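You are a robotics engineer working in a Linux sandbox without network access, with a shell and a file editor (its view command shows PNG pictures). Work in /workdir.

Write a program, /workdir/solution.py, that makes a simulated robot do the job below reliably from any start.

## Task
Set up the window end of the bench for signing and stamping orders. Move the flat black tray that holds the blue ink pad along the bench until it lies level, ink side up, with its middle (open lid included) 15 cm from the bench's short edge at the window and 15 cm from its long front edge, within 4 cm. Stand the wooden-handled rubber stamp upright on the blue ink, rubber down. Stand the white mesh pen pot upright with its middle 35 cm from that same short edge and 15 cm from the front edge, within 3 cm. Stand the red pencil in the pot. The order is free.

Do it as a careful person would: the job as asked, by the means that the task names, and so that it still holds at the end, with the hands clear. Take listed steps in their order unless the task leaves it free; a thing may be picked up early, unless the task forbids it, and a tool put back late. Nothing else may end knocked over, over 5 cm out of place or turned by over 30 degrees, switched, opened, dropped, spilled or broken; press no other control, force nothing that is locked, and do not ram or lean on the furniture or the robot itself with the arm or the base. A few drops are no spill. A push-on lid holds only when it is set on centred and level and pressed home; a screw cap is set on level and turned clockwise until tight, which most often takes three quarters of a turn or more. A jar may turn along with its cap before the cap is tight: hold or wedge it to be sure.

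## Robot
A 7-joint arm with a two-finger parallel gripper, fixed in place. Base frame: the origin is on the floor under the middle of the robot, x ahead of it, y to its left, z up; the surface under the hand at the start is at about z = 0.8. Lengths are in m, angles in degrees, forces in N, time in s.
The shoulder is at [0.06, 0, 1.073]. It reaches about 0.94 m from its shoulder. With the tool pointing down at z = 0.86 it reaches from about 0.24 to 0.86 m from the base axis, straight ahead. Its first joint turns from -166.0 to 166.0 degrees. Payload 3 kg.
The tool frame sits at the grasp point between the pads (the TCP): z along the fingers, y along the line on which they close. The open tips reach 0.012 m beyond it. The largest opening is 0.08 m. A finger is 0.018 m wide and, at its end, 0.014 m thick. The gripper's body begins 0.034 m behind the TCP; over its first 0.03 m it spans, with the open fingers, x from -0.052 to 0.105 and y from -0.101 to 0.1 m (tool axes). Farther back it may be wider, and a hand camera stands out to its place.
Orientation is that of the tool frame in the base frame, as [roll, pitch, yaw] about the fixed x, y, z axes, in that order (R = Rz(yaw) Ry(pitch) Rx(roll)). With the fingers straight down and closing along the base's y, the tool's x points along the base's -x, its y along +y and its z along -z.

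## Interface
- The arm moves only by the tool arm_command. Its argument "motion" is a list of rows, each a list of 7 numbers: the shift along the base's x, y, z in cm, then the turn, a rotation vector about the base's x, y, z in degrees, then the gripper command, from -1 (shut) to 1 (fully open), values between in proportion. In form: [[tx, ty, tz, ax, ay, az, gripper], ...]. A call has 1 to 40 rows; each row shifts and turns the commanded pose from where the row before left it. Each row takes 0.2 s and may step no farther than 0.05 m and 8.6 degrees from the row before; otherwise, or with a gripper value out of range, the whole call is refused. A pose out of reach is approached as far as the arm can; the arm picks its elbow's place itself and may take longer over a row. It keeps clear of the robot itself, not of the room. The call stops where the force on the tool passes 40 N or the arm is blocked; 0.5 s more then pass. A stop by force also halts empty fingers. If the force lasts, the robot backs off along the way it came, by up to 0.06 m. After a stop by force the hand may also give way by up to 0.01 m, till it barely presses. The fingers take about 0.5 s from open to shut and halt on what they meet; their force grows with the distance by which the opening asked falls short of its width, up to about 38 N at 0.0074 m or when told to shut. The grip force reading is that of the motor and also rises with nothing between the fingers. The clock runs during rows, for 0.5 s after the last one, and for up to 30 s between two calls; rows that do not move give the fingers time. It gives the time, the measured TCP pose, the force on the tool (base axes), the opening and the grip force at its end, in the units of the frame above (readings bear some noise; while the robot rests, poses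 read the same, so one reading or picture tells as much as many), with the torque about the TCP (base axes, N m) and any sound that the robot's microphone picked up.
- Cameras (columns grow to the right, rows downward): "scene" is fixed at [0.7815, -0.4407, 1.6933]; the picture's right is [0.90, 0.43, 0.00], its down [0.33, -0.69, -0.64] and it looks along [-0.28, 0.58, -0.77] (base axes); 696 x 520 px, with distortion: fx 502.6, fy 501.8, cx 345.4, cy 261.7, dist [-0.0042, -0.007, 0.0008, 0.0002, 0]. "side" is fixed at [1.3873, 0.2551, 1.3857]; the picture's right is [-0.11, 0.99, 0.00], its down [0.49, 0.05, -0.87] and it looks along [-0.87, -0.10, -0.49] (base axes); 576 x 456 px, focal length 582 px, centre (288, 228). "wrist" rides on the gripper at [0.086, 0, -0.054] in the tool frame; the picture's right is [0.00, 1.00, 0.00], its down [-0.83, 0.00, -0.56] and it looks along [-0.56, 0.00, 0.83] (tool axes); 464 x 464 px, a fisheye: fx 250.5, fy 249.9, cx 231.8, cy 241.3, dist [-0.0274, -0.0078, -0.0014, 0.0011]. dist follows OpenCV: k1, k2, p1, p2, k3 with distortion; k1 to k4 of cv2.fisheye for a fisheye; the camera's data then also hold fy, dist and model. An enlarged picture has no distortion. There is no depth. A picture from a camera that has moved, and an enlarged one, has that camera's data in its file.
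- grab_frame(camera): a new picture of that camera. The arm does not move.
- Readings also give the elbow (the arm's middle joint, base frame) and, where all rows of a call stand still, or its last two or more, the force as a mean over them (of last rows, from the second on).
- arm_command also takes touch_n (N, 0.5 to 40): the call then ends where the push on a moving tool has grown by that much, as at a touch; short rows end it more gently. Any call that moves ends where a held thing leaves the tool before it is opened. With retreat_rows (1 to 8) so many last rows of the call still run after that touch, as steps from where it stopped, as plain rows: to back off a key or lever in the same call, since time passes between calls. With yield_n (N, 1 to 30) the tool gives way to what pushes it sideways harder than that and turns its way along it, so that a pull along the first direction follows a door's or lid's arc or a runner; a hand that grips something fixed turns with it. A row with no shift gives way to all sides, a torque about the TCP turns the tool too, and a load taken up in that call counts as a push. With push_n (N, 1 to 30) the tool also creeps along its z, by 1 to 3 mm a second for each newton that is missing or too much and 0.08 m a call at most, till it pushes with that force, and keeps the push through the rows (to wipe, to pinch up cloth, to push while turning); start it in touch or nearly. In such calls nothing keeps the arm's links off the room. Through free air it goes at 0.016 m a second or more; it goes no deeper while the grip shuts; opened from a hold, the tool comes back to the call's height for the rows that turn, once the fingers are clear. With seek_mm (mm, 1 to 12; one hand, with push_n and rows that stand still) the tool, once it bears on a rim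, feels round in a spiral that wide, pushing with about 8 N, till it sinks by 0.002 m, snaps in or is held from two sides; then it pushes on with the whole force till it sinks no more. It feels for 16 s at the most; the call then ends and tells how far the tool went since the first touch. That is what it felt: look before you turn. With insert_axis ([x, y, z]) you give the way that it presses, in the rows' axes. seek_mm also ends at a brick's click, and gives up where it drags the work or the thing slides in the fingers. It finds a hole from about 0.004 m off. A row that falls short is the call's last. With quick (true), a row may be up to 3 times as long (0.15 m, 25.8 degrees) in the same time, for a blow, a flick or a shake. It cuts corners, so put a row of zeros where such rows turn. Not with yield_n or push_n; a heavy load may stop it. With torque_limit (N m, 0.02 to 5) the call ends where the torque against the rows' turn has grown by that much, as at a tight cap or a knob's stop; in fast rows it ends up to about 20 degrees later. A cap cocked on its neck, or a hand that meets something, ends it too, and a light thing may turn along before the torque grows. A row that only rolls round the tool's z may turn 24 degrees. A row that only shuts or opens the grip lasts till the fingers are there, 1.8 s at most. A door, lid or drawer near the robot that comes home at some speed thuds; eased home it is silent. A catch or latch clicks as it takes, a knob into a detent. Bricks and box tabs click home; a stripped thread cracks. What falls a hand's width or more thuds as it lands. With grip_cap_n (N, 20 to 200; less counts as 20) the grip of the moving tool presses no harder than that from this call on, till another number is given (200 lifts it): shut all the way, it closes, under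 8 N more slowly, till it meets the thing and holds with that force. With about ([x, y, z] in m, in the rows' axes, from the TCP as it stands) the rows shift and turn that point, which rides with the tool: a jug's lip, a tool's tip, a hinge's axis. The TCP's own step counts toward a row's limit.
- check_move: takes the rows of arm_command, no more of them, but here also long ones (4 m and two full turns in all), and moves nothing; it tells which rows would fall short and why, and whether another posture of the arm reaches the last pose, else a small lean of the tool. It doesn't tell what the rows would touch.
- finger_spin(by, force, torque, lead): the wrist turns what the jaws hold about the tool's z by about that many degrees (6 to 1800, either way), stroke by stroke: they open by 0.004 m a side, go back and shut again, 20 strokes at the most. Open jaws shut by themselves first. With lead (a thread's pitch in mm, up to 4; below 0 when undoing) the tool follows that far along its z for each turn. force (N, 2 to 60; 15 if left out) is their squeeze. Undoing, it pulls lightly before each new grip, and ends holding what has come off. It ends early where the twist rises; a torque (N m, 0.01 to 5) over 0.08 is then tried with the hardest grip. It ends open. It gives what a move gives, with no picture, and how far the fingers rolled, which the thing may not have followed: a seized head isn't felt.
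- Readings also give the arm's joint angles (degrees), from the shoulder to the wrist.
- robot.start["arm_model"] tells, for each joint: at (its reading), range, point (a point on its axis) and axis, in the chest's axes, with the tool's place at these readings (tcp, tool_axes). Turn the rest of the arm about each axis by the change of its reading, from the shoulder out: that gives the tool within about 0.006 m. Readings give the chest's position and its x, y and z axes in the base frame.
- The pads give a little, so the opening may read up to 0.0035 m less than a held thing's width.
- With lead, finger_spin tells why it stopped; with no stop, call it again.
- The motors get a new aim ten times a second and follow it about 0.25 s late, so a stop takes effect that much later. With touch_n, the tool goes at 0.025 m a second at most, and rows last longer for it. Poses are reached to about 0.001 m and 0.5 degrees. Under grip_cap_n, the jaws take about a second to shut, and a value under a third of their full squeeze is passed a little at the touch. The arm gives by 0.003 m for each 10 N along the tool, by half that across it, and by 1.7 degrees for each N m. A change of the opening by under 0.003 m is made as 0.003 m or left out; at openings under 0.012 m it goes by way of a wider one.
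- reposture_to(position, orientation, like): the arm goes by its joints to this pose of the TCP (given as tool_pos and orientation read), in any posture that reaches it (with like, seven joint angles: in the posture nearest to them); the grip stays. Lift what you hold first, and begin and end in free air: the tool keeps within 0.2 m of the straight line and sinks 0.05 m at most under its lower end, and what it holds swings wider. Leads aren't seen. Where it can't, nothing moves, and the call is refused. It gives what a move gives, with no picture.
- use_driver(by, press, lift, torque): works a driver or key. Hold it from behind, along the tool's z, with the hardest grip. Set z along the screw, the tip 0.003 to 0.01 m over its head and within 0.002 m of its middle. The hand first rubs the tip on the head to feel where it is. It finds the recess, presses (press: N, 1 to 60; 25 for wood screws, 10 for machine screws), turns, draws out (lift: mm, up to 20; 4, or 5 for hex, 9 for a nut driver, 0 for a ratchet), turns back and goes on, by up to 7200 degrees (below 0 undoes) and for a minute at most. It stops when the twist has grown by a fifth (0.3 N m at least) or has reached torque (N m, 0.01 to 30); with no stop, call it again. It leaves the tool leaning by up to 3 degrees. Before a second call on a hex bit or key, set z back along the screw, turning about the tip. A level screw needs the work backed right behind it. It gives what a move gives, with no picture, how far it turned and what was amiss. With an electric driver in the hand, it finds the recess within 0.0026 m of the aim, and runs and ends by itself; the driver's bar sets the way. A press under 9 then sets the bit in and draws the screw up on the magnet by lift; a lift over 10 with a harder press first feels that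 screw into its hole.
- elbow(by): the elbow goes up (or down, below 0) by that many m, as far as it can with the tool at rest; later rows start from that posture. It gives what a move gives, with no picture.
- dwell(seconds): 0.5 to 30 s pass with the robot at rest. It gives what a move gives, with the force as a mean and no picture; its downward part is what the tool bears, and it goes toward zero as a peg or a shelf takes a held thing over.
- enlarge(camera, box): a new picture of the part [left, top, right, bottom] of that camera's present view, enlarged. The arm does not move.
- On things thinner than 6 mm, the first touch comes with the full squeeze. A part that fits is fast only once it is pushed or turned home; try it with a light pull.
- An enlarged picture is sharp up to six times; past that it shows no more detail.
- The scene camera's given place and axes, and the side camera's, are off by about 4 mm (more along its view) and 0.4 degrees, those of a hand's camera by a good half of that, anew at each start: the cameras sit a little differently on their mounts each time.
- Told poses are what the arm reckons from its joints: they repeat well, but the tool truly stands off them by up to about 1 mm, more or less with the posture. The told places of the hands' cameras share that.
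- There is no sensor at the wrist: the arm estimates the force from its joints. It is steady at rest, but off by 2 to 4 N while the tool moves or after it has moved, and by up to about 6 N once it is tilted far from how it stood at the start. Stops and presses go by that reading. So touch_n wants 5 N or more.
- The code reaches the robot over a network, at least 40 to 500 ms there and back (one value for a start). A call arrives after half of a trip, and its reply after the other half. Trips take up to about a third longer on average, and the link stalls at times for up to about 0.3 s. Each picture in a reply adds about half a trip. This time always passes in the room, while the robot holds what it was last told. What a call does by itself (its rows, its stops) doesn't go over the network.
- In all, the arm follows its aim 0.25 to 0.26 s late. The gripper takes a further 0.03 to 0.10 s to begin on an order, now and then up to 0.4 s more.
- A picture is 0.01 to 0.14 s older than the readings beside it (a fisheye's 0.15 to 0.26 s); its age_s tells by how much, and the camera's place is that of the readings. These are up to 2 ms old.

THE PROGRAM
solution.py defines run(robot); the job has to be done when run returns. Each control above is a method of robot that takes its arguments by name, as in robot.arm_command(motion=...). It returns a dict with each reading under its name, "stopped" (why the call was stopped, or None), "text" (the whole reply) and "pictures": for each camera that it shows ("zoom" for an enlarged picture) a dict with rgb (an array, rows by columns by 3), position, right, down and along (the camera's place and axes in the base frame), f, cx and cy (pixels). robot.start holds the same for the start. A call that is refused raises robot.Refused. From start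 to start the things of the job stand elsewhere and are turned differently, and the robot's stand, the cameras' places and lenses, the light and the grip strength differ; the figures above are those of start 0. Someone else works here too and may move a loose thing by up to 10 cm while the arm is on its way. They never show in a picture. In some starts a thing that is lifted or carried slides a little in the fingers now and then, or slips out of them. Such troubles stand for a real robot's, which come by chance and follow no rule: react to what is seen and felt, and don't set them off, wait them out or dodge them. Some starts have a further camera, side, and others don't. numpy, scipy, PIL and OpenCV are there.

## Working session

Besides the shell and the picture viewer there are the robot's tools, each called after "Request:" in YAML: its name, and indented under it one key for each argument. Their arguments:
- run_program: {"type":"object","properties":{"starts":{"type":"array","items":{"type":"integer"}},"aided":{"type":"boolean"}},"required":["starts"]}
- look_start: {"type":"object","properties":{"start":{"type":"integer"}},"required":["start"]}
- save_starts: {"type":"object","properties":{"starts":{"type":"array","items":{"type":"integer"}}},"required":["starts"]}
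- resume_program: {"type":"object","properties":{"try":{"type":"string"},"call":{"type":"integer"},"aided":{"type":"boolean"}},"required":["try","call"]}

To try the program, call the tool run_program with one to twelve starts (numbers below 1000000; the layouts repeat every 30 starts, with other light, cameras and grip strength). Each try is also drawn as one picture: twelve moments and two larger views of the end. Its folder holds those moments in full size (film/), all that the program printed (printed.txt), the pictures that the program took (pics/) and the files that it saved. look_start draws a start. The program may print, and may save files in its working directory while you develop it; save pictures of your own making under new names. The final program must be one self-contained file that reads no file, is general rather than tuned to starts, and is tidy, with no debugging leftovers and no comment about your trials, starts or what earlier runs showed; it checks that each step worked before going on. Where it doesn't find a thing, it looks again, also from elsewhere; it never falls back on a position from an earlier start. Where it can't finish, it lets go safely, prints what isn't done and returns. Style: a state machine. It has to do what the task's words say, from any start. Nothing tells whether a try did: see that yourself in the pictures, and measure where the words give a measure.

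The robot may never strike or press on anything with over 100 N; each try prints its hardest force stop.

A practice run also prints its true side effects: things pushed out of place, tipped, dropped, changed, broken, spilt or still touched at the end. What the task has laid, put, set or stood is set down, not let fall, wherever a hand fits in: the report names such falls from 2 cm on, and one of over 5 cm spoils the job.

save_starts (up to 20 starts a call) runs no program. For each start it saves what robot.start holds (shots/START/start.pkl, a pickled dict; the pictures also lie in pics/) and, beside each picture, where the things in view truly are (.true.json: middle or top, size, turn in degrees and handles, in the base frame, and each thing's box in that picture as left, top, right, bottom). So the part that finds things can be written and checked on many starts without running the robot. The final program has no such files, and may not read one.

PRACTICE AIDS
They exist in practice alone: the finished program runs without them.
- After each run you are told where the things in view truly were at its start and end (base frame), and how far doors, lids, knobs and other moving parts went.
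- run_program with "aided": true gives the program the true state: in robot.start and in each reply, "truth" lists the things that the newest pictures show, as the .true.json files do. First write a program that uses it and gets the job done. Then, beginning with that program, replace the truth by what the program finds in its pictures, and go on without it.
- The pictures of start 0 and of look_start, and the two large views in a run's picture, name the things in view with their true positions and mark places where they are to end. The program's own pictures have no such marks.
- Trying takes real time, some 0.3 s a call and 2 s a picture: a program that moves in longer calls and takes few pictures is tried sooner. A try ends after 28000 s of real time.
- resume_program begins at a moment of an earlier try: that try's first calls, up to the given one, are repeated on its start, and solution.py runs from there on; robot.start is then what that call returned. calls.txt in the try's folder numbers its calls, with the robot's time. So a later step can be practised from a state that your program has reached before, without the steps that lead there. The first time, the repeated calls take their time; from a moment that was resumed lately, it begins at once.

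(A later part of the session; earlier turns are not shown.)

View /workdir/dev/m1.png

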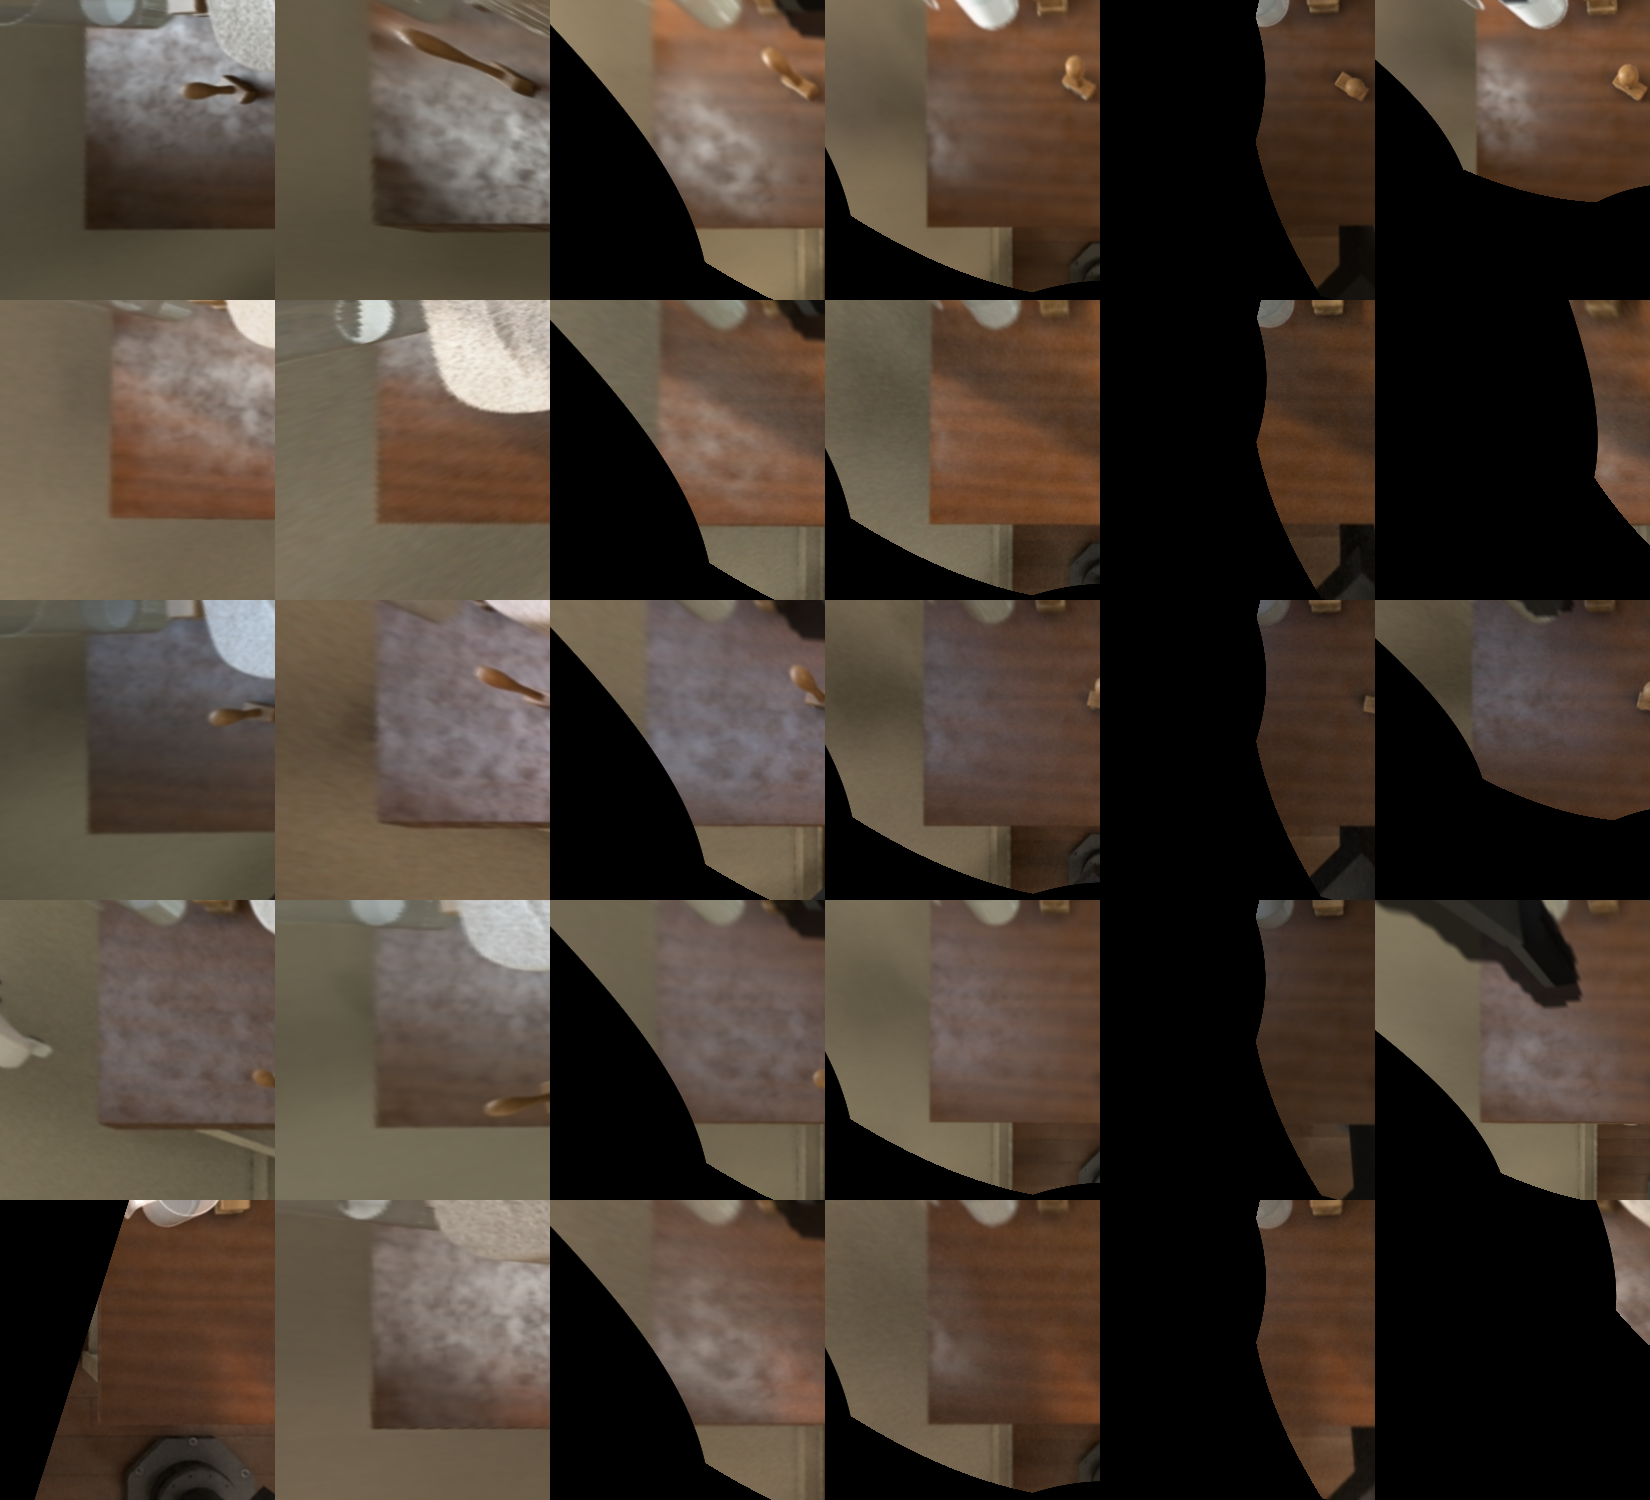

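```bash
cd /workdir; ls . dev runs; cat dev/p1_head.py dev/p2_pics.py
```

```text
.:
dev
pics
runs
shots
solution.py
start0

dev:
base.py
cam.py
collect1.py
data.py
kin.py
lib.py
m1.png
m2.png
m3.png
mont.py
ortho.py
p1_head.py
p2_pics.py
prof.py
showlog.py
t1.py
t2.py
t3.py
t4.py
t_kin.py
tab.py
truth.py

runs:
002_start0
003_start0
004_start0
005_start4
006_start0
006_start1
006_start10
006_start11
006_start12
006_start2
006_start3
006_start5
006_start6
006_start7
006_start8
006_start9
007_start13
007_start14
007_start15
007_start16
007_start17
007_start18
007_start19
007_start34
007_start41
007_start47
007_start62
007_start68
"""Sets up the window end of the bench: ink tray, rubber stamp, pen pot and pencil.

The program is a state machine (class Job).  It measures the bench's corner and the fixed
clutter with the hand camera, finds the four things by fitting their outlines to the pictures,
and then does one move at a time, chosen from what it sees, until it sees the job done.
Lengths are in metres and angles in degrees, in the robot's base frame.
"""
import itertools
from collections import Counter, namedtuple

import cv2
import numpy as np
from scipy import ndimage, optimize
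from scipy.spatial.transform import Rotation

BENCH_Z = 0.8
UP = np.array([0.0, 0.0, 1.0])


# ---------------------------------------------------------------- geometry

def ramp(x, zero, one):
    return np.clip((x - zero) / (one - zero), 0.0, 1.0)


def unit(v):
    return v / np.linalg.norm(v)


def wrap(angle):
    return (angle + 180.0) % 360.0 - 180.0


def heading(v):
    return np.degrees(np.arctan2(v[1], v[0]))


def pose(at=(0, 0, 0), **turns):
    """A 4x4 pose: the turns about the fixed x, y, z axes in the order given, then the shift."""
    m = np.eye(4)
    for axis, angle in turns.items():
        i, j = {"x": (1, 2), "y": (2, 0), "z": (0, 1)}[axis]
        c, s = np.cos(np.radians(angle)), np.sin(np.radians(angle))
        m[[i, j]] = c * m[i] - s * m[j], s * m[i] + c * m[j]
    m[:3, 3] = at
    return m


def shifted(m, by):
    m = m.copy()
    m[..., :3, 3] += by
    return m


def spun(m, angle):
    """The pose turned about the vertical through its origin."""
    out = pose(z=angle) @ m
    out[:3, 3] = m[:3, 3]
    return out


def apply(m, points):
    return points @ np.swapaxes(m[..., :3, :3], -1, -2) + m[..., None, :3, 3]


def tilt(m):
    """The angle between a pose's z axis and the vertical."""
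    return np.degrees(np.arccos(np.clip(m[..., 2, 2], -1, 1)))


def corners(low, high):
    return np.array(list(itertools.product(*zip(low, high))), float)


def ring(radius, z, count=20):
    a = np.linspace(0, 2 * np.pi, count, endpoint=False)
    return np.column_stack([radius * np.cos(a), radius * np.sin(a), np.full(count, z)])


def ball(radius, z):
    return np.vstack([ring(radius * np.cos(a), z + radius * np.sin(a))
                      for a in np.linspace(-1.4, 1.4, 9)])


def box_distance(points, low, high):
    d = np.abs(points - np.add(low, high) / 2) - np.subtract(high, low) / 2
    return np.linalg.norm(np.maximum(d, 0), axis=-1) + np.minimum(d.max(-1), 0)


def prism_distance(sideways, above):
    return np.hypot(np.maximum(sideways, 0), np.maximum(above, 0)) + np.minimum(
        np.maximum(sideways, above), 0)


# ---------------------------------------------------------------- the hand's shape

TIP = 0.012                                            # the tips reach this far beyond the TCP
HAND_BOXES = [
    ((-0.021, -0.102, -0.070), (0.021, 0.102, -0.034)),    # body, lower half
    ((-0.031, -0.104, -0.125), (0.031, 0.104, -0.070)),    # body, upper half
    ((-0.052, -0.018, -0.083), (-0.021, 0.018, -0.046)),   # box on its back
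    ((0.078, -0.015, -0.085), (0.109, 0.015, -0.052)),     # camera
    ((0.031, -0.006, -0.098), (0.078, 0.006, -0.078)),     # camera stalk
    ((-0.045, -0.090, -0.155), (0.045, 0.045, -0.115)),    # flange
    ((-0.060, -0.060, -0.270), (0.060, 0.060, -0.155)),    # wrist
]


def finger_boxes(gap):
    g = gap / 2
    one = [((-0.009, g, -0.008), (0.009, g + 0.014, TIP)),
           ((-0.010, g + 0.008, -0.020), (0.010, g + 0.021, -0.008)),
           ((-0.011, g + 0.010, -0.034), (0.011, g + 0.025, -0.020))]
    return one + [((a[0], -b[1], a[2]), (b[0], -a[1], b[2])) for a, b in one]


def box_points(boxes, step):
    """Points all over the faces of boxes."""
    points = []
    for low, high in boxes:
        axes = [np.linspace(a, b, int(np.ceil((b - a) / step)) + 1) for a, b in zip(low, high)]
        p = np.array(list(itertools.product(*axes)))
        points.append(p[box_distance(p, low, high) > -1e-6])
    return np.vstack(points)


# ---------------------------------------------------------------- pictures

class Picture:
    """One picture with its camera model and maps of how far each pixel is of each paint."""

    def __init__(self, data, tool=None, gap=None):
        self.origin = np.array(data["position"], float)
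        self.axes = Rotation.from_matrix([data["right"], data["down"], data["along"]]).as_matrix()
        self.focal = np.array([data["f"], data.get("fy", data["f"])])
        self.centre = np.array([data["cx"], data["cy"]])
        self.dist = np.array(data.get("dist", np.zeros(5)), float)
        self.fisheye = data.get("model") == "fisheye"
        self.on_hand = tool is not None
        rgb = cv2.GaussianBlur(np.asarray(data["rgb"], np.float32), (0, 0), 0.6)
        self.maps = self._paints(rgb)
        self.maps["open"] = np.ones(rgb.shape[:2], np.float32)
        if self.on_hand:
            self.maps["open"] -= self._hidden_by_hand(tool, gap)

    @staticmethod
    def _paints(rgb):
        log = np.log(rgb + 4)
        redness, warmth = log[..., 0] - log[..., 1], log[..., 0] - log[..., 2]
        green, blue = rgb[..., 1], rgb[..., 2]
        wood = (warmth > 0.45) & (redness < 0.6)
        level = np.median(green[wood]) if wood.any() else np.median(green)
        neutral = ramp(warmth, 0.45, 0.25)
        return {
            "log": log,
            "blue": ramp(-warmth, 0.35, 0.75),
            "red": ramp(redness, 0.45, 0.85),
            "grey": ramp(warmth, 0.55, 0.2),
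            "white": neutral * ramp(blue / level, 0.8, 1.8) * ramp(warmth, -0.5, -0.3),
            "tan": ramp((1.25 * green - blue - 0.2 * rgb[..., 0]) / level, 0.1, 1.1)
                   * ramp(warmth, 0.3, 0.55),
            "bare": np.maximum(ramp(warmth, 0.3, 0.5), ramp(blue / level, 1.1, 0.9))
                    * ramp(warmth, -0.4, -0.2),
        }

    def _hidden_by_hand(self, tool, gap):
        height, width = self.maps["open"].shape
        pixels = np.stack(np.meshgrid(np.arange(0, width, 4), np.arange(0, height, 4)), -1)
        rays = self.rays(pixels + 1.5) @ tool[:3, :3]
        eye = (self.origin - tool[:3, 3]) @ tool[:3, :3]
        hidden = np.zeros(rays.shape[:2], bool)
        for low, high in HAND_BOXES[:2] + finger_boxes(gap):
            a, b = (np.array(low) - 0.003 - eye) / rays, (np.array(high) + 0.003 - eye) / rays
            hidden |= np.minimum(a, b).max(-1).clip(0) < np.maximum(a, b).min(-1)
        return cv2.resize(np.float32(hidden), (width, height))

    def _fisheye_gain(self, angle):
        return np.polyval([*self.dist[3::-1], 1.0], angle ** 2)

    def rays(self, pixels):
        xy = (pixels - self.centre) / self.focal
        radius = np.linalg.norm(xy, axis=-1, keepdims=True) + 1e-9
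        angle = np.arctan(radius)
        if self.fisheye:
            for _ in range(4):
                angle = radius / self._fisheye_gain(angle)
        return np.concatenate([xy / radius * np.sin(angle), np.cos(angle)], -1) @ self.axes

    def project(self, points):
        """Pixel places of points; those out of view come out far off the picture."""
        x, y, z = np.moveaxis((points - self.origin) @ self.axes.T, -1, 0)
        radius, k = np.hypot(x, y) + 1e-9, self.dist
        angle = np.arctan2(radius, z)
        if self.fisheye:
            gain = angle * self._fisheye_gain(angle) / radius
            a, b = x * gain, y * gain
        else:
            a, b = x / np.maximum(z, 1e-3), y / np.maximum(z, 1e-3)
            r2 = a * a + b * b
            gain = 1 + r2 * (k[0] + r2 * (k[1] + r2 * k[4]))
            a, b = (a * gain + 2 * k[2] * a * b + k[3] * (r2 + 2 * a * a),
                    b * gain + 2 * k[3] * a * b + k[2] * (r2 + 2 * b * b))
        pixels = np.stack([a, b], -1) * self.focal + self.centre
        return np.float32(np.where(angle[..., None] < 1.08, pixels, -100))

    def sample(self, points, *names):
        """The named maps at a 2-D array of points."""
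        pixels = self.project(points)
        return [cv2.remap(self.maps[n], pixels, None, cv2.INTER_LINEAR) for n in names]

    def cast(self, points, z=BENCH_Z):
        """Where the lines of sight through points meet a level plane."""
        d = points - self.origin
        return self.origin + d * ((z - self.origin[2]) / np.minimum(d[..., 2:], -1e-3))


def level_grid(frame, xs, ys):
    """Points on the x-y plane of a frame, indexed [x, y]."""
    x, y = np.meshgrid(xs, ys, indexing="ij")
    return frame[:3, 3] + x[..., None] * frame[:3, 0] + y[..., None] * frame[:3, 1]


# ---------------------------------------------------------------- the bench's corner

EDGE_STEP = 0.003


def grain_direction(pictures):
    """The direction, modulo 90 degrees, that the straight lines in the wood run in."""
    votes = np.zeros(180)
    span = np.arange(-0.4, 0.4, EDGE_STEP)
    for picture in pictures:
        grid = level_grid(pose([*picture.origin[:2], BENCH_Z]), span, span)
        log, grey, seen = picture.sample(grid, "log", "grey", "open")
        gx, gy = np.gradient(cv2.GaussianBlur(log[..., 0], (0, 0), 1.5))
        tensor = ndimage.gaussian_filter((gx + 1j * gy) ** 2, 4)
        wood = cv2.erode(np.uint8((grey < 0.5) & (seen > 0.9)), np.ones((15, 15))) > 0
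        bins = np.round(np.degrees(np.angle(tensor[wood]))).astype(int) % 180
        votes += np.bincount(bins, np.minimum(np.abs(tensor[wood]) ** 0.5, 0.02), 180)
    return np.argmax(ndimage.gaussian_filter1d(votes, 2, mode="wrap")) / 2


def find_edge(pictures, frame, along, across, share):
    """The line near a frame's x direction that shows at bench height in all the pictures.

    Lines on the floor or a wall shift from view to view and so drop out.  A line is judged by
    the weakest share of its length.  Returns its strength and a frame on it.
    """
    xs, ys = np.arange(*along, EDGE_STEP), np.arange(*across, EDGE_STEP)
    grid = level_grid(frame, xs, ys)
    total, count = np.zeros(grid.shape[:2]), np.zeros(grid.shape[:2])
    for picture in pictures:
        log, seen = picture.sample(grid, "log", "open")
        log = cv2.blur(log, (1, 11))
        step = np.linalg.norm(np.roll(log, 1, 1) - np.roll(log, -1, 1), axis=-1)
        step -= cv2.blur(np.minimum(step, 0.1), (15, 1))
        step = cv2.dilate(step, np.ones((1, 3 if picture.on_hand else 7)))
        distance = np.linalg.norm(grid - picture.origin, axis=-1)
        weight = cv2.erode(seen, np.ones((13, 7)), borderValue=0) > 0.9
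        weight = weight * (ramp(distance, 0.9, 0.6) if picture.on_hand else 0.5)
        total += weight * np.log(np.clip(step, 0.01, 0.25))
        count += weight
    strength = np.exp(total / np.maximum(count, 1e-6)) * ramp(count, 1.0, 2.0)
    best = (0.0, frame)
    for slant in np.arange(-3, 3.1, 0.25):
        rows = np.arange(len(xs))
        shift = (rows - rows.mean()) * np.tan(np.radians(slant))
        columns = np.arange(len(ys)) + shift[:, None]
        lines = ndimage.map_coordinates(
            strength, [np.broadcast_to(rows[:, None], columns.shape), columns], order=1)
        weakest = np.sort(lines, axis=0)[:int(share * len(xs))]
        profile = ndimage.gaussian_filter1d(weakest.mean(0), 1)
        if profile.max() > best[0]:
            best = profile.max(), frame @ pose([xs.mean(), ys[profile.argmax()], 0], z=slant)
    return best


def find_front_edge(pictures, places):
    """A frame on the front edge, abreast of the robot, with y across the bench; or None."""
    grain = grain_direction([p for p in pictures if p.on_hand])
    found = []
    for turn in range(0, 360, 90):
        frame = pose([0, 0, BENCH_Z], z=grain + turn)
        x, y = np.median(apply(np.linalg.inv(frame), np.array(places)), axis=0)[:2]
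        if y > 0.3:
            found.append(find_edge(pictures, frame, (x - 0.35, x + 0.35), (0.2, y + 0.03), 0.8))
    strength, edge = max(found, key=lambda f: f[0], default=(0, None))
    if strength < MIN_EDGE:
        return None
    return edge @ pose([np.linalg.inv(edge)[0, 3], 0, 0])


def find_corner(pictures, front):
    """The bench's frame: at its nearer corner, x along the bench, y across it; or None."""
    found = []
    for side in (1, -1):
        frame = front @ pose(z=90)
        across = (0.1, 0.75) if side > 0 else (-0.75, -0.1)
        strength, edge = find_edge(pictures, frame, (0.015, 0.3), across, 0.35)
        found.append((strength, side, (np.linalg.inv(front) @ edge)[0, 3]))
    strength, side, offset = max(found)
    if strength < MIN_EDGE:
        return None
    return front @ pose([offset, 0, 0]) @ np.diag([side, 1, 1, 1])

MIN_EDGE=0.02
```

```bash
cd /workdir; for f in lib.py data.py truth.py mont.py showlog.py base.py kin.py t3.py collect1.py; do echo "#### $f"; cat dev/$f; done
```

```text
#### lib.py
import glob,sys
sys.path.insert(0,'/workdir/dev')
for _f in sorted(glob.glob('/workdir/dev/p[0-9]_*.py')): exec(compile(open(_f).read(),_f,'exec'))
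from data import *; from mont import mont
np.set_printoptions(precision=3,suppress=True,linewidth=200)
def tool_of(r):
    m=np.eye(4); m[:3,:3]=Rotation.from_euler('xyz',r['orientation'],degrees=True).as_matrix(); m[:3,3]=r['tool_pos']; return m
def wrist(r,tool=None,gap=0.08):
    p=r['pictures']['wrist']
    if tool is None:
        A=np.array([p['right'],p['down'],p['along']]); At=np.array([[0,1,0],[-.828,0,-.561],[-.561,0,.828]])
        tool=np.eye(4); tool[:3,:3]=Rotation.from_matrix(A.T@At).as_matrix(); tool[:3,3]=p['position']-tool[:3,:3]@[0.0852,0,-0.0558]
    return Picture(p,tool,gap)
def true_bench(T):
    o,u,v,y=bench(T); return pose([*o,0.8],z=y)
#### data.py
import sys,glob,pickle,re,numpy as np
sys.path.insert(0,'/workdir/dev')
from truth import truth,bench
def surveys():
    for d in sorted(glob.glob('/workdir/runs/00[567]_start*'),key=lambda d:int(d.split('start')[1])):
        s=int(d.split('start')[1]); yield s,dict(pickle.load(open(d+'/log.pkl','rb'))),truth(s%30)
#### truth.py
import json,glob,pickle,numpy as np
def truth(s):
    T={}
    for f in sorted(glob.glob(f'/workdir/shots/{s}/pics/*.true.json')):
        for t in json.load(open(f))['things']:
            k=t['name']+('' if 'centre' in t else '_top')
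            T.setdefault(k,t)
    return T
def start(s): return pickle.load(open(f'/workdir/shots/{s}/start.pkl','rb'))
if __name__=='__main__':
  for s in range(20):
    T=truth(s); d=start(s)
    b=T.get('bench left end_top')
    print(s,'tool',d['tool_pos'],d['orientation'],'bench',b and (b['top'],b['yaw']),list(d['pictures']))
    if b:
        a=np.radians(b['yaw']); u=np.array([np.cos(a),np.sin(a)]); v=np.array([-u[1],u[0]]); o=np.array(b['top'][:2])
    st=''
    for k,t in T.items():
        if k.startswith('bench'): continue
        c=np.array(t.get('centre',t.get('top')))
        st+=f"   {k}:{c[:2].tolist()} r{np.hypot(*c[:2]):.2f} uv({(c[:2]-o)@u:.3f},{(c[:2]-o)@v:.3f}) {t['size']} y{t['yaw']-b['yaw']:.0f}\n"
    if s<4: print(st,end='')
def bench(T):
    b=T['bench left end_top']; a=np.radians(b['yaw']); u=np.array([np.cos(a),np.sin(a)]); v=np.array([-u[1],u[0]])
    return np.array(b['top'][:2])-0.23*u-0.17*v,u,v,b['yaw']
#### mont.py
import sys, pickle, numpy as np, cv2
def mont(ims, cols, w=None):
    if w: ims=[cv2.resize(i,(w,int(i.shape[0]*w/i.shape[1])),interpolation=cv2.INTER_AREA) for i in ims]
    H=max(i.shape[0] for i in ims); W=max(i.shape[1] for i in ims)
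    rows=(len(ims)+cols-1)//cols
    o=np.zeros((rows*H,cols*W,3),np.uint8)
    for k,i in enumerate(ims):
        r,c=divmod(k,cols); o[r*H:r*H+i.shape[0],c*W:c*W+i.shape[1]]=i
    return o
if __name__=='__main__':
    cam=sys.argv[1]; ss=eval(sys.argv[2]); ims=[]
    for s in ss:
        d=pickle.load(open(f'shots/{s}/start.pkl','rb'))
        if cam not in d['pictures']: continue
        i=d['pictures'][cam]['rgb'][:,:,::-1].copy(); cv2.putText(i,str(s),(5,25),0,0.9,(0,255,255),2); ims.append(i)
    cv2.imwrite(sys.argv[3],mont(ims,int(sys.argv[4])))
#### showlog.py
import sys,pickle,cv2,numpy as np
sys.path.insert(0,'/workdir/dev')
from mont import mont
L=pickle.load(open(sys.argv[1],'rb')); ims=[]
sel=sys.argv[4].split(',') if len(sys.argv)>4 else None
for n,r in L:
    if sel and n not in sel: continue
    for c,p in r['pictures'].items():
        i=p['rgb'][:,:,::-1].copy(); cv2.putText(i,n,(5,20),0,0.7,(0,255,255),2); ims.append(i)
cv2.imwrite(sys.argv[2],mont(ims,int(sys.argv[3])))
#### base.py
import numpy as np, pickle, time
from scipy.spatial.transform import Rotation as Rot
def R_of(r): return Rot.from_euler('xyz', r['orientation'], degrees=True).as_matrix()
def down(yaw):
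    # tool x axis heading = yaw (deg), z down
    a=np.radians(yaw); x=np.array([np.cos(a),np.sin(a),0]); z=np.array([0,0,-1.]); return np.column_stack([x,np.cross(z,x),z])
class Arm:
    def __init__(s,robot): s.r=robot; s.last=robot.start; s.g=1.0; s.log=[]
    @property
    def p(s): return np.array(s.last['tool_pos'])
    @property
    def R(s): return R_of(s.last)
    def rows(s,p,R,step=0.04,ang=7.5):
        d=np.array(p)-s.p; w=Rot.from_matrix(R@s.R.T).as_rotvec(degrees=True)
        n=max(1,int(np.ceil(max(np.linalg.norm(d)/step,np.linalg.norm(w)/ang))))
        return [[*(d/n*100),*(w/n),s.g]]*n
    def go(s,p,R=None,step=0.04,**kw):
        R=s.R if R is None else R
        rows=[[float(x) for x in r] for r in s.rows(p,R,step)]
        for i in range(0,len(rows),40):
            s.last=s.r.arm_command(motion=rows[i:i+40],**kw)
            if s.last['stopped']: break
        print('go',np.round(p,4),'->',s.last['tool_pos'],s.last['orientation'],s.last['stopped'],s.last['wrist_force'],s.last['joint angles'],list(s.last['pictures']),'t',s.last['t'])
        return s.last
    def grip(s,g,**kw):
        s.g=g; s.last=s.r.arm_command(motion=[[0,0,0,0,0,0,g]],**kw); print('grip',g,s.last['finger_gap'],s.last['finger_force'],s.last['wrist_force']); return s.last
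    def snap(s,name,cam='wrist',box=None):
        r=s.r.enlarge(camera=cam,box=box) if box else s.r.grab_frame(camera=cam)
        s.log.append((name,r)); return r
    def save(s): pickle.dump(s.log,open('log.pkl','wb'))
def things(r):
    return {t['name']+('' if 'centre' in t else '_top'):t for t in r['truth']}
#### kin.py
import numpy as np
from scipy.spatial.transform import Rotation as Rot
class Kin:
    def __init__(s,start):
        m=start['arm_model']; A=np.array(start['chest axes']).T; o=np.array(start['chest position'])
        s.at=np.array(m['at']); s.range=np.array(m['range']); s.point=np.array(m['point'])@A.T+o
        s.axis=np.array(m['axis'])@A.T; s.axis/=np.linalg.norm(s.axis,axis=1)[:,None]
        s.tcp=A@np.array(m['tcp'])+o; s.R0=Rot.from_matrix(A@np.array(m['tool_axes']).T).as_matrix()
    def fk(s,q):
        n=len(q); R=np.tile(np.eye(3),(n,1,1)); t=np.zeros((n,3)); ax=[]; pt=[]
        for i in range(7):
            ax.append(R@s.axis[i]); pt.append(R@s.point[i]+t)
            R=R@Rot.from_rotvec(np.outer(q[:,i]-s.at[i],s.axis[i]),degrees=True).as_matrix(); t=pt[-1]-R@s.point[i]
        return R@s.tcp+t,R@s.R0,np.stack(ax,1),np.stack(pt,1)
    def ik(s,p,R):
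        p=np.atleast_2d(p); R=np.reshape(R,(-1,3,3)); n=len(p)
        q=np.tile([0,20,0,115,0,45,0.],(n,1)); w=p-0.2*R[:,:,2]-s.point[0]; q[:,0]=np.degrees(np.arctan2(w[:,1],w[:,0]))
        R1=s.fk(q)[1]; D=np.swapaxes(R1,1,2)@R; q[:,6]=np.degrees(np.arctan2(D[:,1,0]-D[:,0,1],D[:,0,0]+D[:,1,1]))
        for it in range(25):
            pp,RR,ax,pt=s.fk(q); e=np.concatenate([(p-pp)*3,Rot.from_matrix(R@np.swapaxes(RR,1,2)).as_rotvec()],1)
            J=np.concatenate([np.cross(ax,pp[:,None]-pt)*3,ax],2); J[:,2]=0
            d=(J@np.linalg.solve(np.swapaxes(J,1,2)@J+2e-3*np.eye(6),e[...,None]))[...,0]
            q+=np.degrees(d)/np.maximum(1,np.abs(d).max(1)/0.35)[:,None]
        mid=s.range[6].mean(); q[:,6]=(q[:,6]-mid+180)%360-180+mid
        return q,np.linalg.norm(e,axis=1)
#### t3.py
from lib import *
import time
import lib; _fe=find_edge
def find_edge(*a):
    r=_fe(*a); SS.append(round(float(r[0]),3)); return r
lib.find_edge=find_edge
for s,L,T in surveys():
    t0=time.time(); SS=[]
    S=L['start']; P=[wrist(S)]+[Picture(S['pictures'][c]) for c in ('scene','side') if c in S['pictures']]
    W={n:wrist(L[n]) for n in ['v1','v2','v3','v4','v5','ink pad']}
    B=true_bench(T); Bi=np.linalg.inv(B); places=[T[k]['centre'] for k in ['ink pad','pen pot']]
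    out=f'{s:2d} grain {wrap(4*(grain_direction([W["v1"]])-heading(B[:,0])))/4:5.1f}'
    for pics in [P+[W['v1'],W['ink pad']],P+list(W.values())]:
        f=find_front_edge(pics,places)
        if f is None: out+=' none'; continue
        e=Bi@f; out+=f' | front {e[1,3]*1000:5.1f}mm {heading(e[:,0]):5.2f}'
    c=find_corner(pics,f)
    if c is not None: e=Bi@c; out+=f' corner {e[:2,3]*1000} {heading(e[:,0]):.1f}'
    print(out,SS,f'{time.time()-t0:.1f}s')
#### collect1.py
import numpy as np, pickle, time
from scipy.spatial.transform import Rotation as Rot
def R_of(r): return Rot.from_euler('xyz', r['orientation'], degrees=True).as_matrix()
def down(yaw):
    # tool x axis heading = yaw (deg), z down
    a=np.radians(yaw); x=np.array([np.cos(a),np.sin(a),0]); z=np.array([0,0,-1.]); return np.column_stack([x,np.cross(z,x),z])
class Arm:
    def __init__(s,robot): s.r=robot; s.last=robot.start; s.g=1.0; s.log=[]
    @property
    def p(s): return np.array(s.last['tool_pos'])
    @property
    def R(s): return R_of(s.last)
    def rows(s,p,R,step=0.04,ang=7.5):
        d=np.array(p)-s.p; w=Rot.from_matrix(R@s.R.T).as_rotvec(degrees=True)
        n=max(1,int(np.ceil(max(np.linalg.norm(d)/step,np.linalg.norm(w)/ang))))
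        return [[*(d/n*100),*(w/n),s.g]]*n
    def go(s,p,R=None,step=0.04,**kw):
        R=s.R if R is None else R
        rows=[[float(x) for x in r] for r in s.rows(p,R,step)]
        for i in range(0,len(rows),40):
            s.last=s.r.arm_command(motion=rows[i:i+40],**kw)
            if s.last['stopped']: break
        print('go',np.round(p,4),'->',s.last['tool_pos'],s.last['orientation'],s.last['stopped'],s.last['wrist_force'],s.last['joint angles'],list(s.last['pictures']),'t',s.last['t'])
        return s.last
    def grip(s,g,**kw):
        s.g=g; s.last=s.r.arm_command(motion=[[0,0,0,0,0,0,g]],**kw); print('grip',g,s.last['finger_gap'],s.last['finger_force'],s.last['wrist_force']); return s.last
    def snap(s,name,cam='wrist',box=None):
        r=s.r.enlarge(camera=cam,box=box) if box else s.r.grab_frame(camera=cam)
        s.log.append((name,r)); return r
    def save(s): pickle.dump(s.log,open('log.pkl','wb'))
def things(r):
    return {t['name']+('' if 'centre' in t else '_top'):t for t in r['truth']}
import numpy as np, cv2
class View:
    def __init__(s,p):
        s.rgb=p['rgb']; s.c=np.array(p['position'],float)
        A=np.array([p['right'],p['down'],p['along']],float); u,_,vt=np.linalg.svd(A); s.A=u@vt
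        s.f=np.array([p['f'],p.get('fy',p['f'])]); s.pp=np.array([p['cx'],p['cy']]); s.k=np.array(p.get('dist',np.zeros(5)),float); s.fish=p.get('model')=='fisheye'
    def project(s,P):
        q=(np.asarray(P,float)-s.c)@s.A.T; x,y,z=q[...,0],q[...,1],q[...,2]; k=s.k
        if s.fish:
            r=np.hypot(x,y)+1e-12; th=np.arctan2(r,z); t2=th*th
            g=th*(1+t2*(k[0]+t2*(k[1]+t2*(k[2]+t2*k[3]))))/r; a,b=x*g,y*g; ok=th<1.12
        else:
            zz=np.maximum(z,1e-6); a,b=x/zz,y/zz; r2=np.minimum(a*a+b*b,4); g=1+r2*(k[0]+r2*(k[1]+r2*k[4]))
            a,b=a*g+2*k[2]*a*b+k[3]*(r2+2*a*a),b*g+k[2]*(r2+2*b*b)+2*k[3]*a*b; ok=(z>0.01)
        uv=np.stack([a*s.f[0]+s.pp[0],b*s.f[1]+s.pp[1]],-1)
        h,w=s.rgb.shape[:2]
        return uv, ok&(uv[...,0]>=0)&(uv[...,0]<=w-1)&(uv[...,1]>=0)&(uv[...,1]<=h-1)
    def sample(s,P,img=None):
        uv,ok=s.project(P); uv=np.where(ok[...,None],uv,-10).astype(np.float32)
        return cv2.remap(s.rgb if img is None else img,uv[...,0],uv[...,1],cv2.INTER_LINEAR),ok
import numpy as np
from scipy.spatial.transform import Rotation as Rot
class Kin:
    def __init__(s,start):
        m=start['arm_model']; A=np.array(start['chest axes']).T; o=np.array(start['chest position'])
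        s.at=np.array(m['at']); s.range=np.array(m['range']); s.point=np.array(m['point'])@A.T+o
        s.axis=np.array(m['axis'])@A.T; s.axis/=np.linalg.norm(s.axis,axis=1)[:,None]
        s.tcp=A@np.array(m['tcp'])+o; s.R0=Rot.from_matrix(A@np.array(m['tool_axes']).T).as_matrix()
    def fk(s,q):
        n=len(q); R=np.tile(np.eye(3),(n,1,1)); t=np.zeros((n,3)); ax=[]; pt=[]
        for i in range(7):
            ax.append(R@s.axis[i]); pt.append(R@s.point[i]+t)
            R=R@Rot.from_rotvec(np.outer(q[:,i]-s.at[i],s.axis[i]),degrees=True).as_matrix(); t=pt[-1]-R@s.point[i]
        return R@s.tcp+t,R@s.R0,np.stack(ax,1),np.stack(pt,1)
    def ik(s,p,R):
        p=np.atleast_2d(p); R=np.reshape(R,(-1,3,3)); n=len(p)
        q=np.tile([0,20,0,115,0,45,0.],(n,1)); w=p-0.2*R[:,:,2]-s.point[0]; q[:,0]=np.degrees(np.arctan2(w[:,1],w[:,0]))
        R1=s.fk(q)[1]; D=np.swapaxes(R1,1,2)@R; q[:,6]=np.degrees(np.arctan2(D[:,1,0]-D[:,0,1],D[:,0,0]+D[:,1,1]))
        for it in range(25):
            pp,RR,ax,pt=s.fk(q); e=np.concatenate([(p-pp)*3,Rot.from_matrix(R@np.swapaxes(RR,1,2)).as_rotvec()],1)
            J=np.concatenate([np.cross(ax,pp[:,None]-pt)*3,ax],2); J[:,2]=0
            d=(J@np.linalg.solve(np.swapaxes(J,1,2)@J+2e-3*np.eye(6),e[...,None]))[...,0]
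            q+=np.degrees(d)/np.maximum(1,np.abs(d).max(1)/0.35)[:,None]
        mid=s.range[6].mean(); q[:,6]=(q[:,6]-mid+180)%360-180+mid
        return q,np.linalg.norm(e,axis=1)
def run(robot):
    a=Arm(robot); T=things(robot.start); K=Kin(robot.start); log=[('start',robot.start)]
    b=T['bench left end_top']; by=b['yaw']; an=np.radians(by); u=np.array([np.cos(an),np.sin(an),0]); v=np.array([-u[1],u[0],0]); o=np.array(b['top'])-0.23*u-0.17*v
    B=lambda s,t,h: o+s*u+t*v+[0,0,h]
    def goto(p,R):
        q,e=K.ik(p,R)
        try:
            a.last=robot.reposture_to(position=[float(x) for x in p],orientation=[float(x) for x in Rot.from_matrix(R).as_euler('xyz',degrees=True)],like=[float(x) for x in q[0]])
            return True
        except robot.Refused as ex: print('refused',q[0].round(0),e.round(3),ex); return False
    def snap(n):
        robot.dwell(seconds=0.5); r=robot.grab_frame(camera='wrist'); log.append((n,r))
    a.go(a.p+[0,0,max(0,1.14-a.p[2])])
    for n,(s,t,h,hd) in dict(v1=(0.62,0.05,0.34,270),v2=(0.85,0.08,0.28,235),v3=(0.36,0.14,0.34,270),v4=(0.36,0.29,0.28,180),v5=(0.68,0.25,0.26,165)).items():
        if goto(B(s,t,h),down(by+hd)): snap(n)
    for n in ['rubber stamp','ink pad','pen pot','pencil']:
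        if n not in T: continue
        c=np.array(T[n]['centre']); d=c-K.point[0]; d[2]=0; r=np.linalg.norm(d); d/=r
        p=c-d*max(0.0,r-0.7); p[2]=1.02
        hd=np.degrees(np.arctan2(d[1],d[0]))+180
        if goto(p,down(hd)): snap(n)
    pickle.dump(log,open('log.pkl','wb'))
```

```bash
cd /workdir; python dev/t3.py; ls shots/4 shots/4/pics; cat shots/4/pics/*scene*.true.json | head -c 3000
```

```text
 0 grain  -1.0 | front   0.5mm -0.25 | front   0.5mm -0.25 corner [4.672 2.139] -0.3 [0.163, 0.156, 0.039, 0.011] 0.5s
 1 grain  -1.5 | front  -3.9mm -0.00 | front   0.3mm -0.25 corner [4.095 2.077] -0.3 [0.19, 0.129, 0.117, 0.009] 0.5s
 2 grain   0.0 | front  -0.8mm -0.00 | front  -0.8mm -0.00 corner [ 5.212 -0.831] -0.0 [0.194, 0.184, 0.074, 0.015] 0.5s
 3 grain  -0.5 | front   1.4mm -0.50 | front   1.0mm -0.50 corner [-2.22   4.318] -0.5 [0.036, 0.185, 0.024, 0.146, 0.036, 0.01] 0.5s
 4 grain  -0.5 | front  -2.5mm -0.50 | front  -1.6mm -0.25 corner [-1.127 -0.004] -0.3 [0.025, 0.177, 0.021, 0.129, 0.05, 0.009] 0.5s
 5 grain  -1.0 | front  -3.7mm -0.25 | front  -2.2mm -0.50 corner [1.551 0.565] -0.5 [0.049, 0.195, 0.037, 0.181, 0.055, 0.014] 0.5s
 6 grain  -0.5 | front   1.4mm  0.00 | front   2.1mm -0.00 corner [3.803 2.113] -0.0 [0.142, 0.113, 0.068, 0.01] 0.5s
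 7 grain  -1.0 | front  -1.2mm -0.00 | front  -3.2mm  0.00 corner [ 3.714 -3.233] 0.0 [0.138, 0.118, 0.139, 0.011] 0.5s
 8 grain  -2.0 | front   1.3mm -0.00 | front   1.7mm -0.00 corner [2.212 1.651] -0.0 [0.021, 0.173, 0.018, 0.163, 0.054, 0.021] 0.5s
 9 grain  -1.0 | front  -3.1mm -0.25 | front  -0.1mm -0.25 corner [2.683 1.274] -0.3 [0.032, 0.183, 0.025, 0.153, 0.032, 0.009] 0.5s
10 grain  -2.0 | front   2.2mm -0.25 | front   2.2mm -0.25 corner [1.679 3.795] -0.2 [0.023, 0.164, 0.019, 0.139, 0.04, 0.01] 0.5s
11 grain  -0.5 | front   4.4mm -0.50 | front   4.4mm -0.50 corner [1.254 7.698] -0.5 [0.034, 0.197, 0.028, 0.178, 0.08, 0.014] 0.6s
12 grain   0.0 | front   2.0mm -0.25 | front   0.7mm -0.00 corner [-2.197  0.666] -0.0 [0.041, 0.167, 0.034, 0.177, 0.144, 0.025] 0.5s
13 grain  -1.0 | front   0.5mm -0.25 | front   0.5mm -0.25 corner [-1.688  2.364] -0.3 [0.195, 0.157, 0.034, 0.009] 0.5s
14 grain  -1.0 | front   1.2mm -0.50 | front  -0.4mm -0.25 corner [4.884 1.208] -0.3 [0.025, 0.156, 0.022, 0.137, 0.082, 0.012] 0.5s
15 grain  -1.0 | front  -4.8mm  0.50 | front  -2.9mm  0.25 corner [-1.363 -4.494] 0.3 [0.028, 0.192, 0.022, 0.137, 0.043, 0.01] 0.5s
16 grain  -1.0 | front  -5.4mm  0.25 | front  -2.7mm -0.25 corner [ 4.874 -1.053] -0.3 [0.031, 0.193, 0.023, 0.143, 0.025, 0.01] 0.5s
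17 grain  -0.5 | front  -0.5mm -0.25 | front   1.0mm -0.50 corner [9.779 4.175] -0.5 [0.056, 0.176, 0.048, 0.142, 0.043, 0.038] 0.5s
18 grain  -0.5 | front   2.0mm -0.50 | front  -2.7mm -0.00 corner [ 2.212 -2.67 ] -0.0 [0.182, 0.15, 0.029, 0.011] 0.5s
19 grain  -1.5 | front  -1.5mm  0.00 | front  -2.0mm -0.00 corner [-2.993 -1.962] -0.0 [0.175, 0.142, 0.025, 0.011] 0.4s
34 grain  -1.0 | front  -6.0mm -0.00 | front  -3.0mm -0.00 corner [ 6.    -2.971] -0.0 [0.025, 0.149, 0.019, 0.141, 0.03, 0.009] 0.5s
41 grain  -1.5 | front  -0.4mm -0.25 | front  -3.0mm -0.00 corner [-8.993 -3.05 ] -0.0 [0.028, 0.169, 0.024, 0.143, 0.067, 0.011] 0.6s
47 grain  -0.5 | front  -1.9mm  0.00 | front   2.7mm -0.25 corner [-1.103  4.376] -0.2 [0.051, 0.158, 0.043, 0.123, 0.062, 0.031] 0.5s
62 grain  -1.5 | front   1.2mm -0.25 | front   0.6mm -0.50 corner [9.42  4.177] -0.5 [0.18, 0.134, 0.023, 0.013] 0.5s
68 grain  -1.0 | front  -2.1mm  0.00 | front  -1.7mm -0.00 corner [ 8.212 -1.729] -0.0 [0.022, 0.163, 0.018, 0.132, 0.03, 0.012] 0.5s
shots/4:
pics
start.pkl

shots/4/pics:
000_scene.json
000_scene.png
000_scene.true.json
000_side.json
000_side.png
000_side.true.json
000_wrist.json
000_wrist.png
000_wrist.true.json
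{"time_s": 0.0, "things": [{"name": "ink pad", "centre": [0.62, -0.248, 0.808], "size": [0.11, 0.144, 0.016], "yaw": 165.0, "tilt": 0, "foot_top_z": [0.8, 0.816], "box": [173, 311, 263, 382]}, {"name": "bench left end", "top": [0.6, 0.14, 0.8], "size": [0.4, 0.28], "yaw": -90.0}, {"name": "rubber stamp", "centre": [0.805, 0.014, 0.839], "size": [0.062, 0.032, 0.078], "yaw": -73.0, "tilt": 0, "foot_top_z": [0.8, 0.878], "handles": [[0.805, 0.014, 0.861]], "box": [235, 458, 281, 508]}, {"name": "ink pad", "top": [0.629, -0.213, 0.814], "size": [0.096, 0.058], "yaw": 165.0}, {"name": "pen pot", "centre": [0.5, -0.564, 0.849], "size": [0.08, 0.08, 0.098], "yaw": -27.0, "tilt": 0, "foot_top_z": [0.8, 0.898], "box": [124, 210, 172, 267]}, {"name": "pencil", "centre": [0.54, -0.451, 0.804], "size": [0.172, 0.008, 0.008], "yaw": -158.0, "tilt": 0, "foot_top_z": [0.8, 0.808], "box": [154, 258, 192, 311]}]}
```

```bash
cd /workdir; python dev/showlog.py runs/005_start4/log.pkl dev/m1.png 4 v1,v2,v3,v4,v5,"rubber stamp","ink pad","pen pot",pencil
```

```text
(no output)
```

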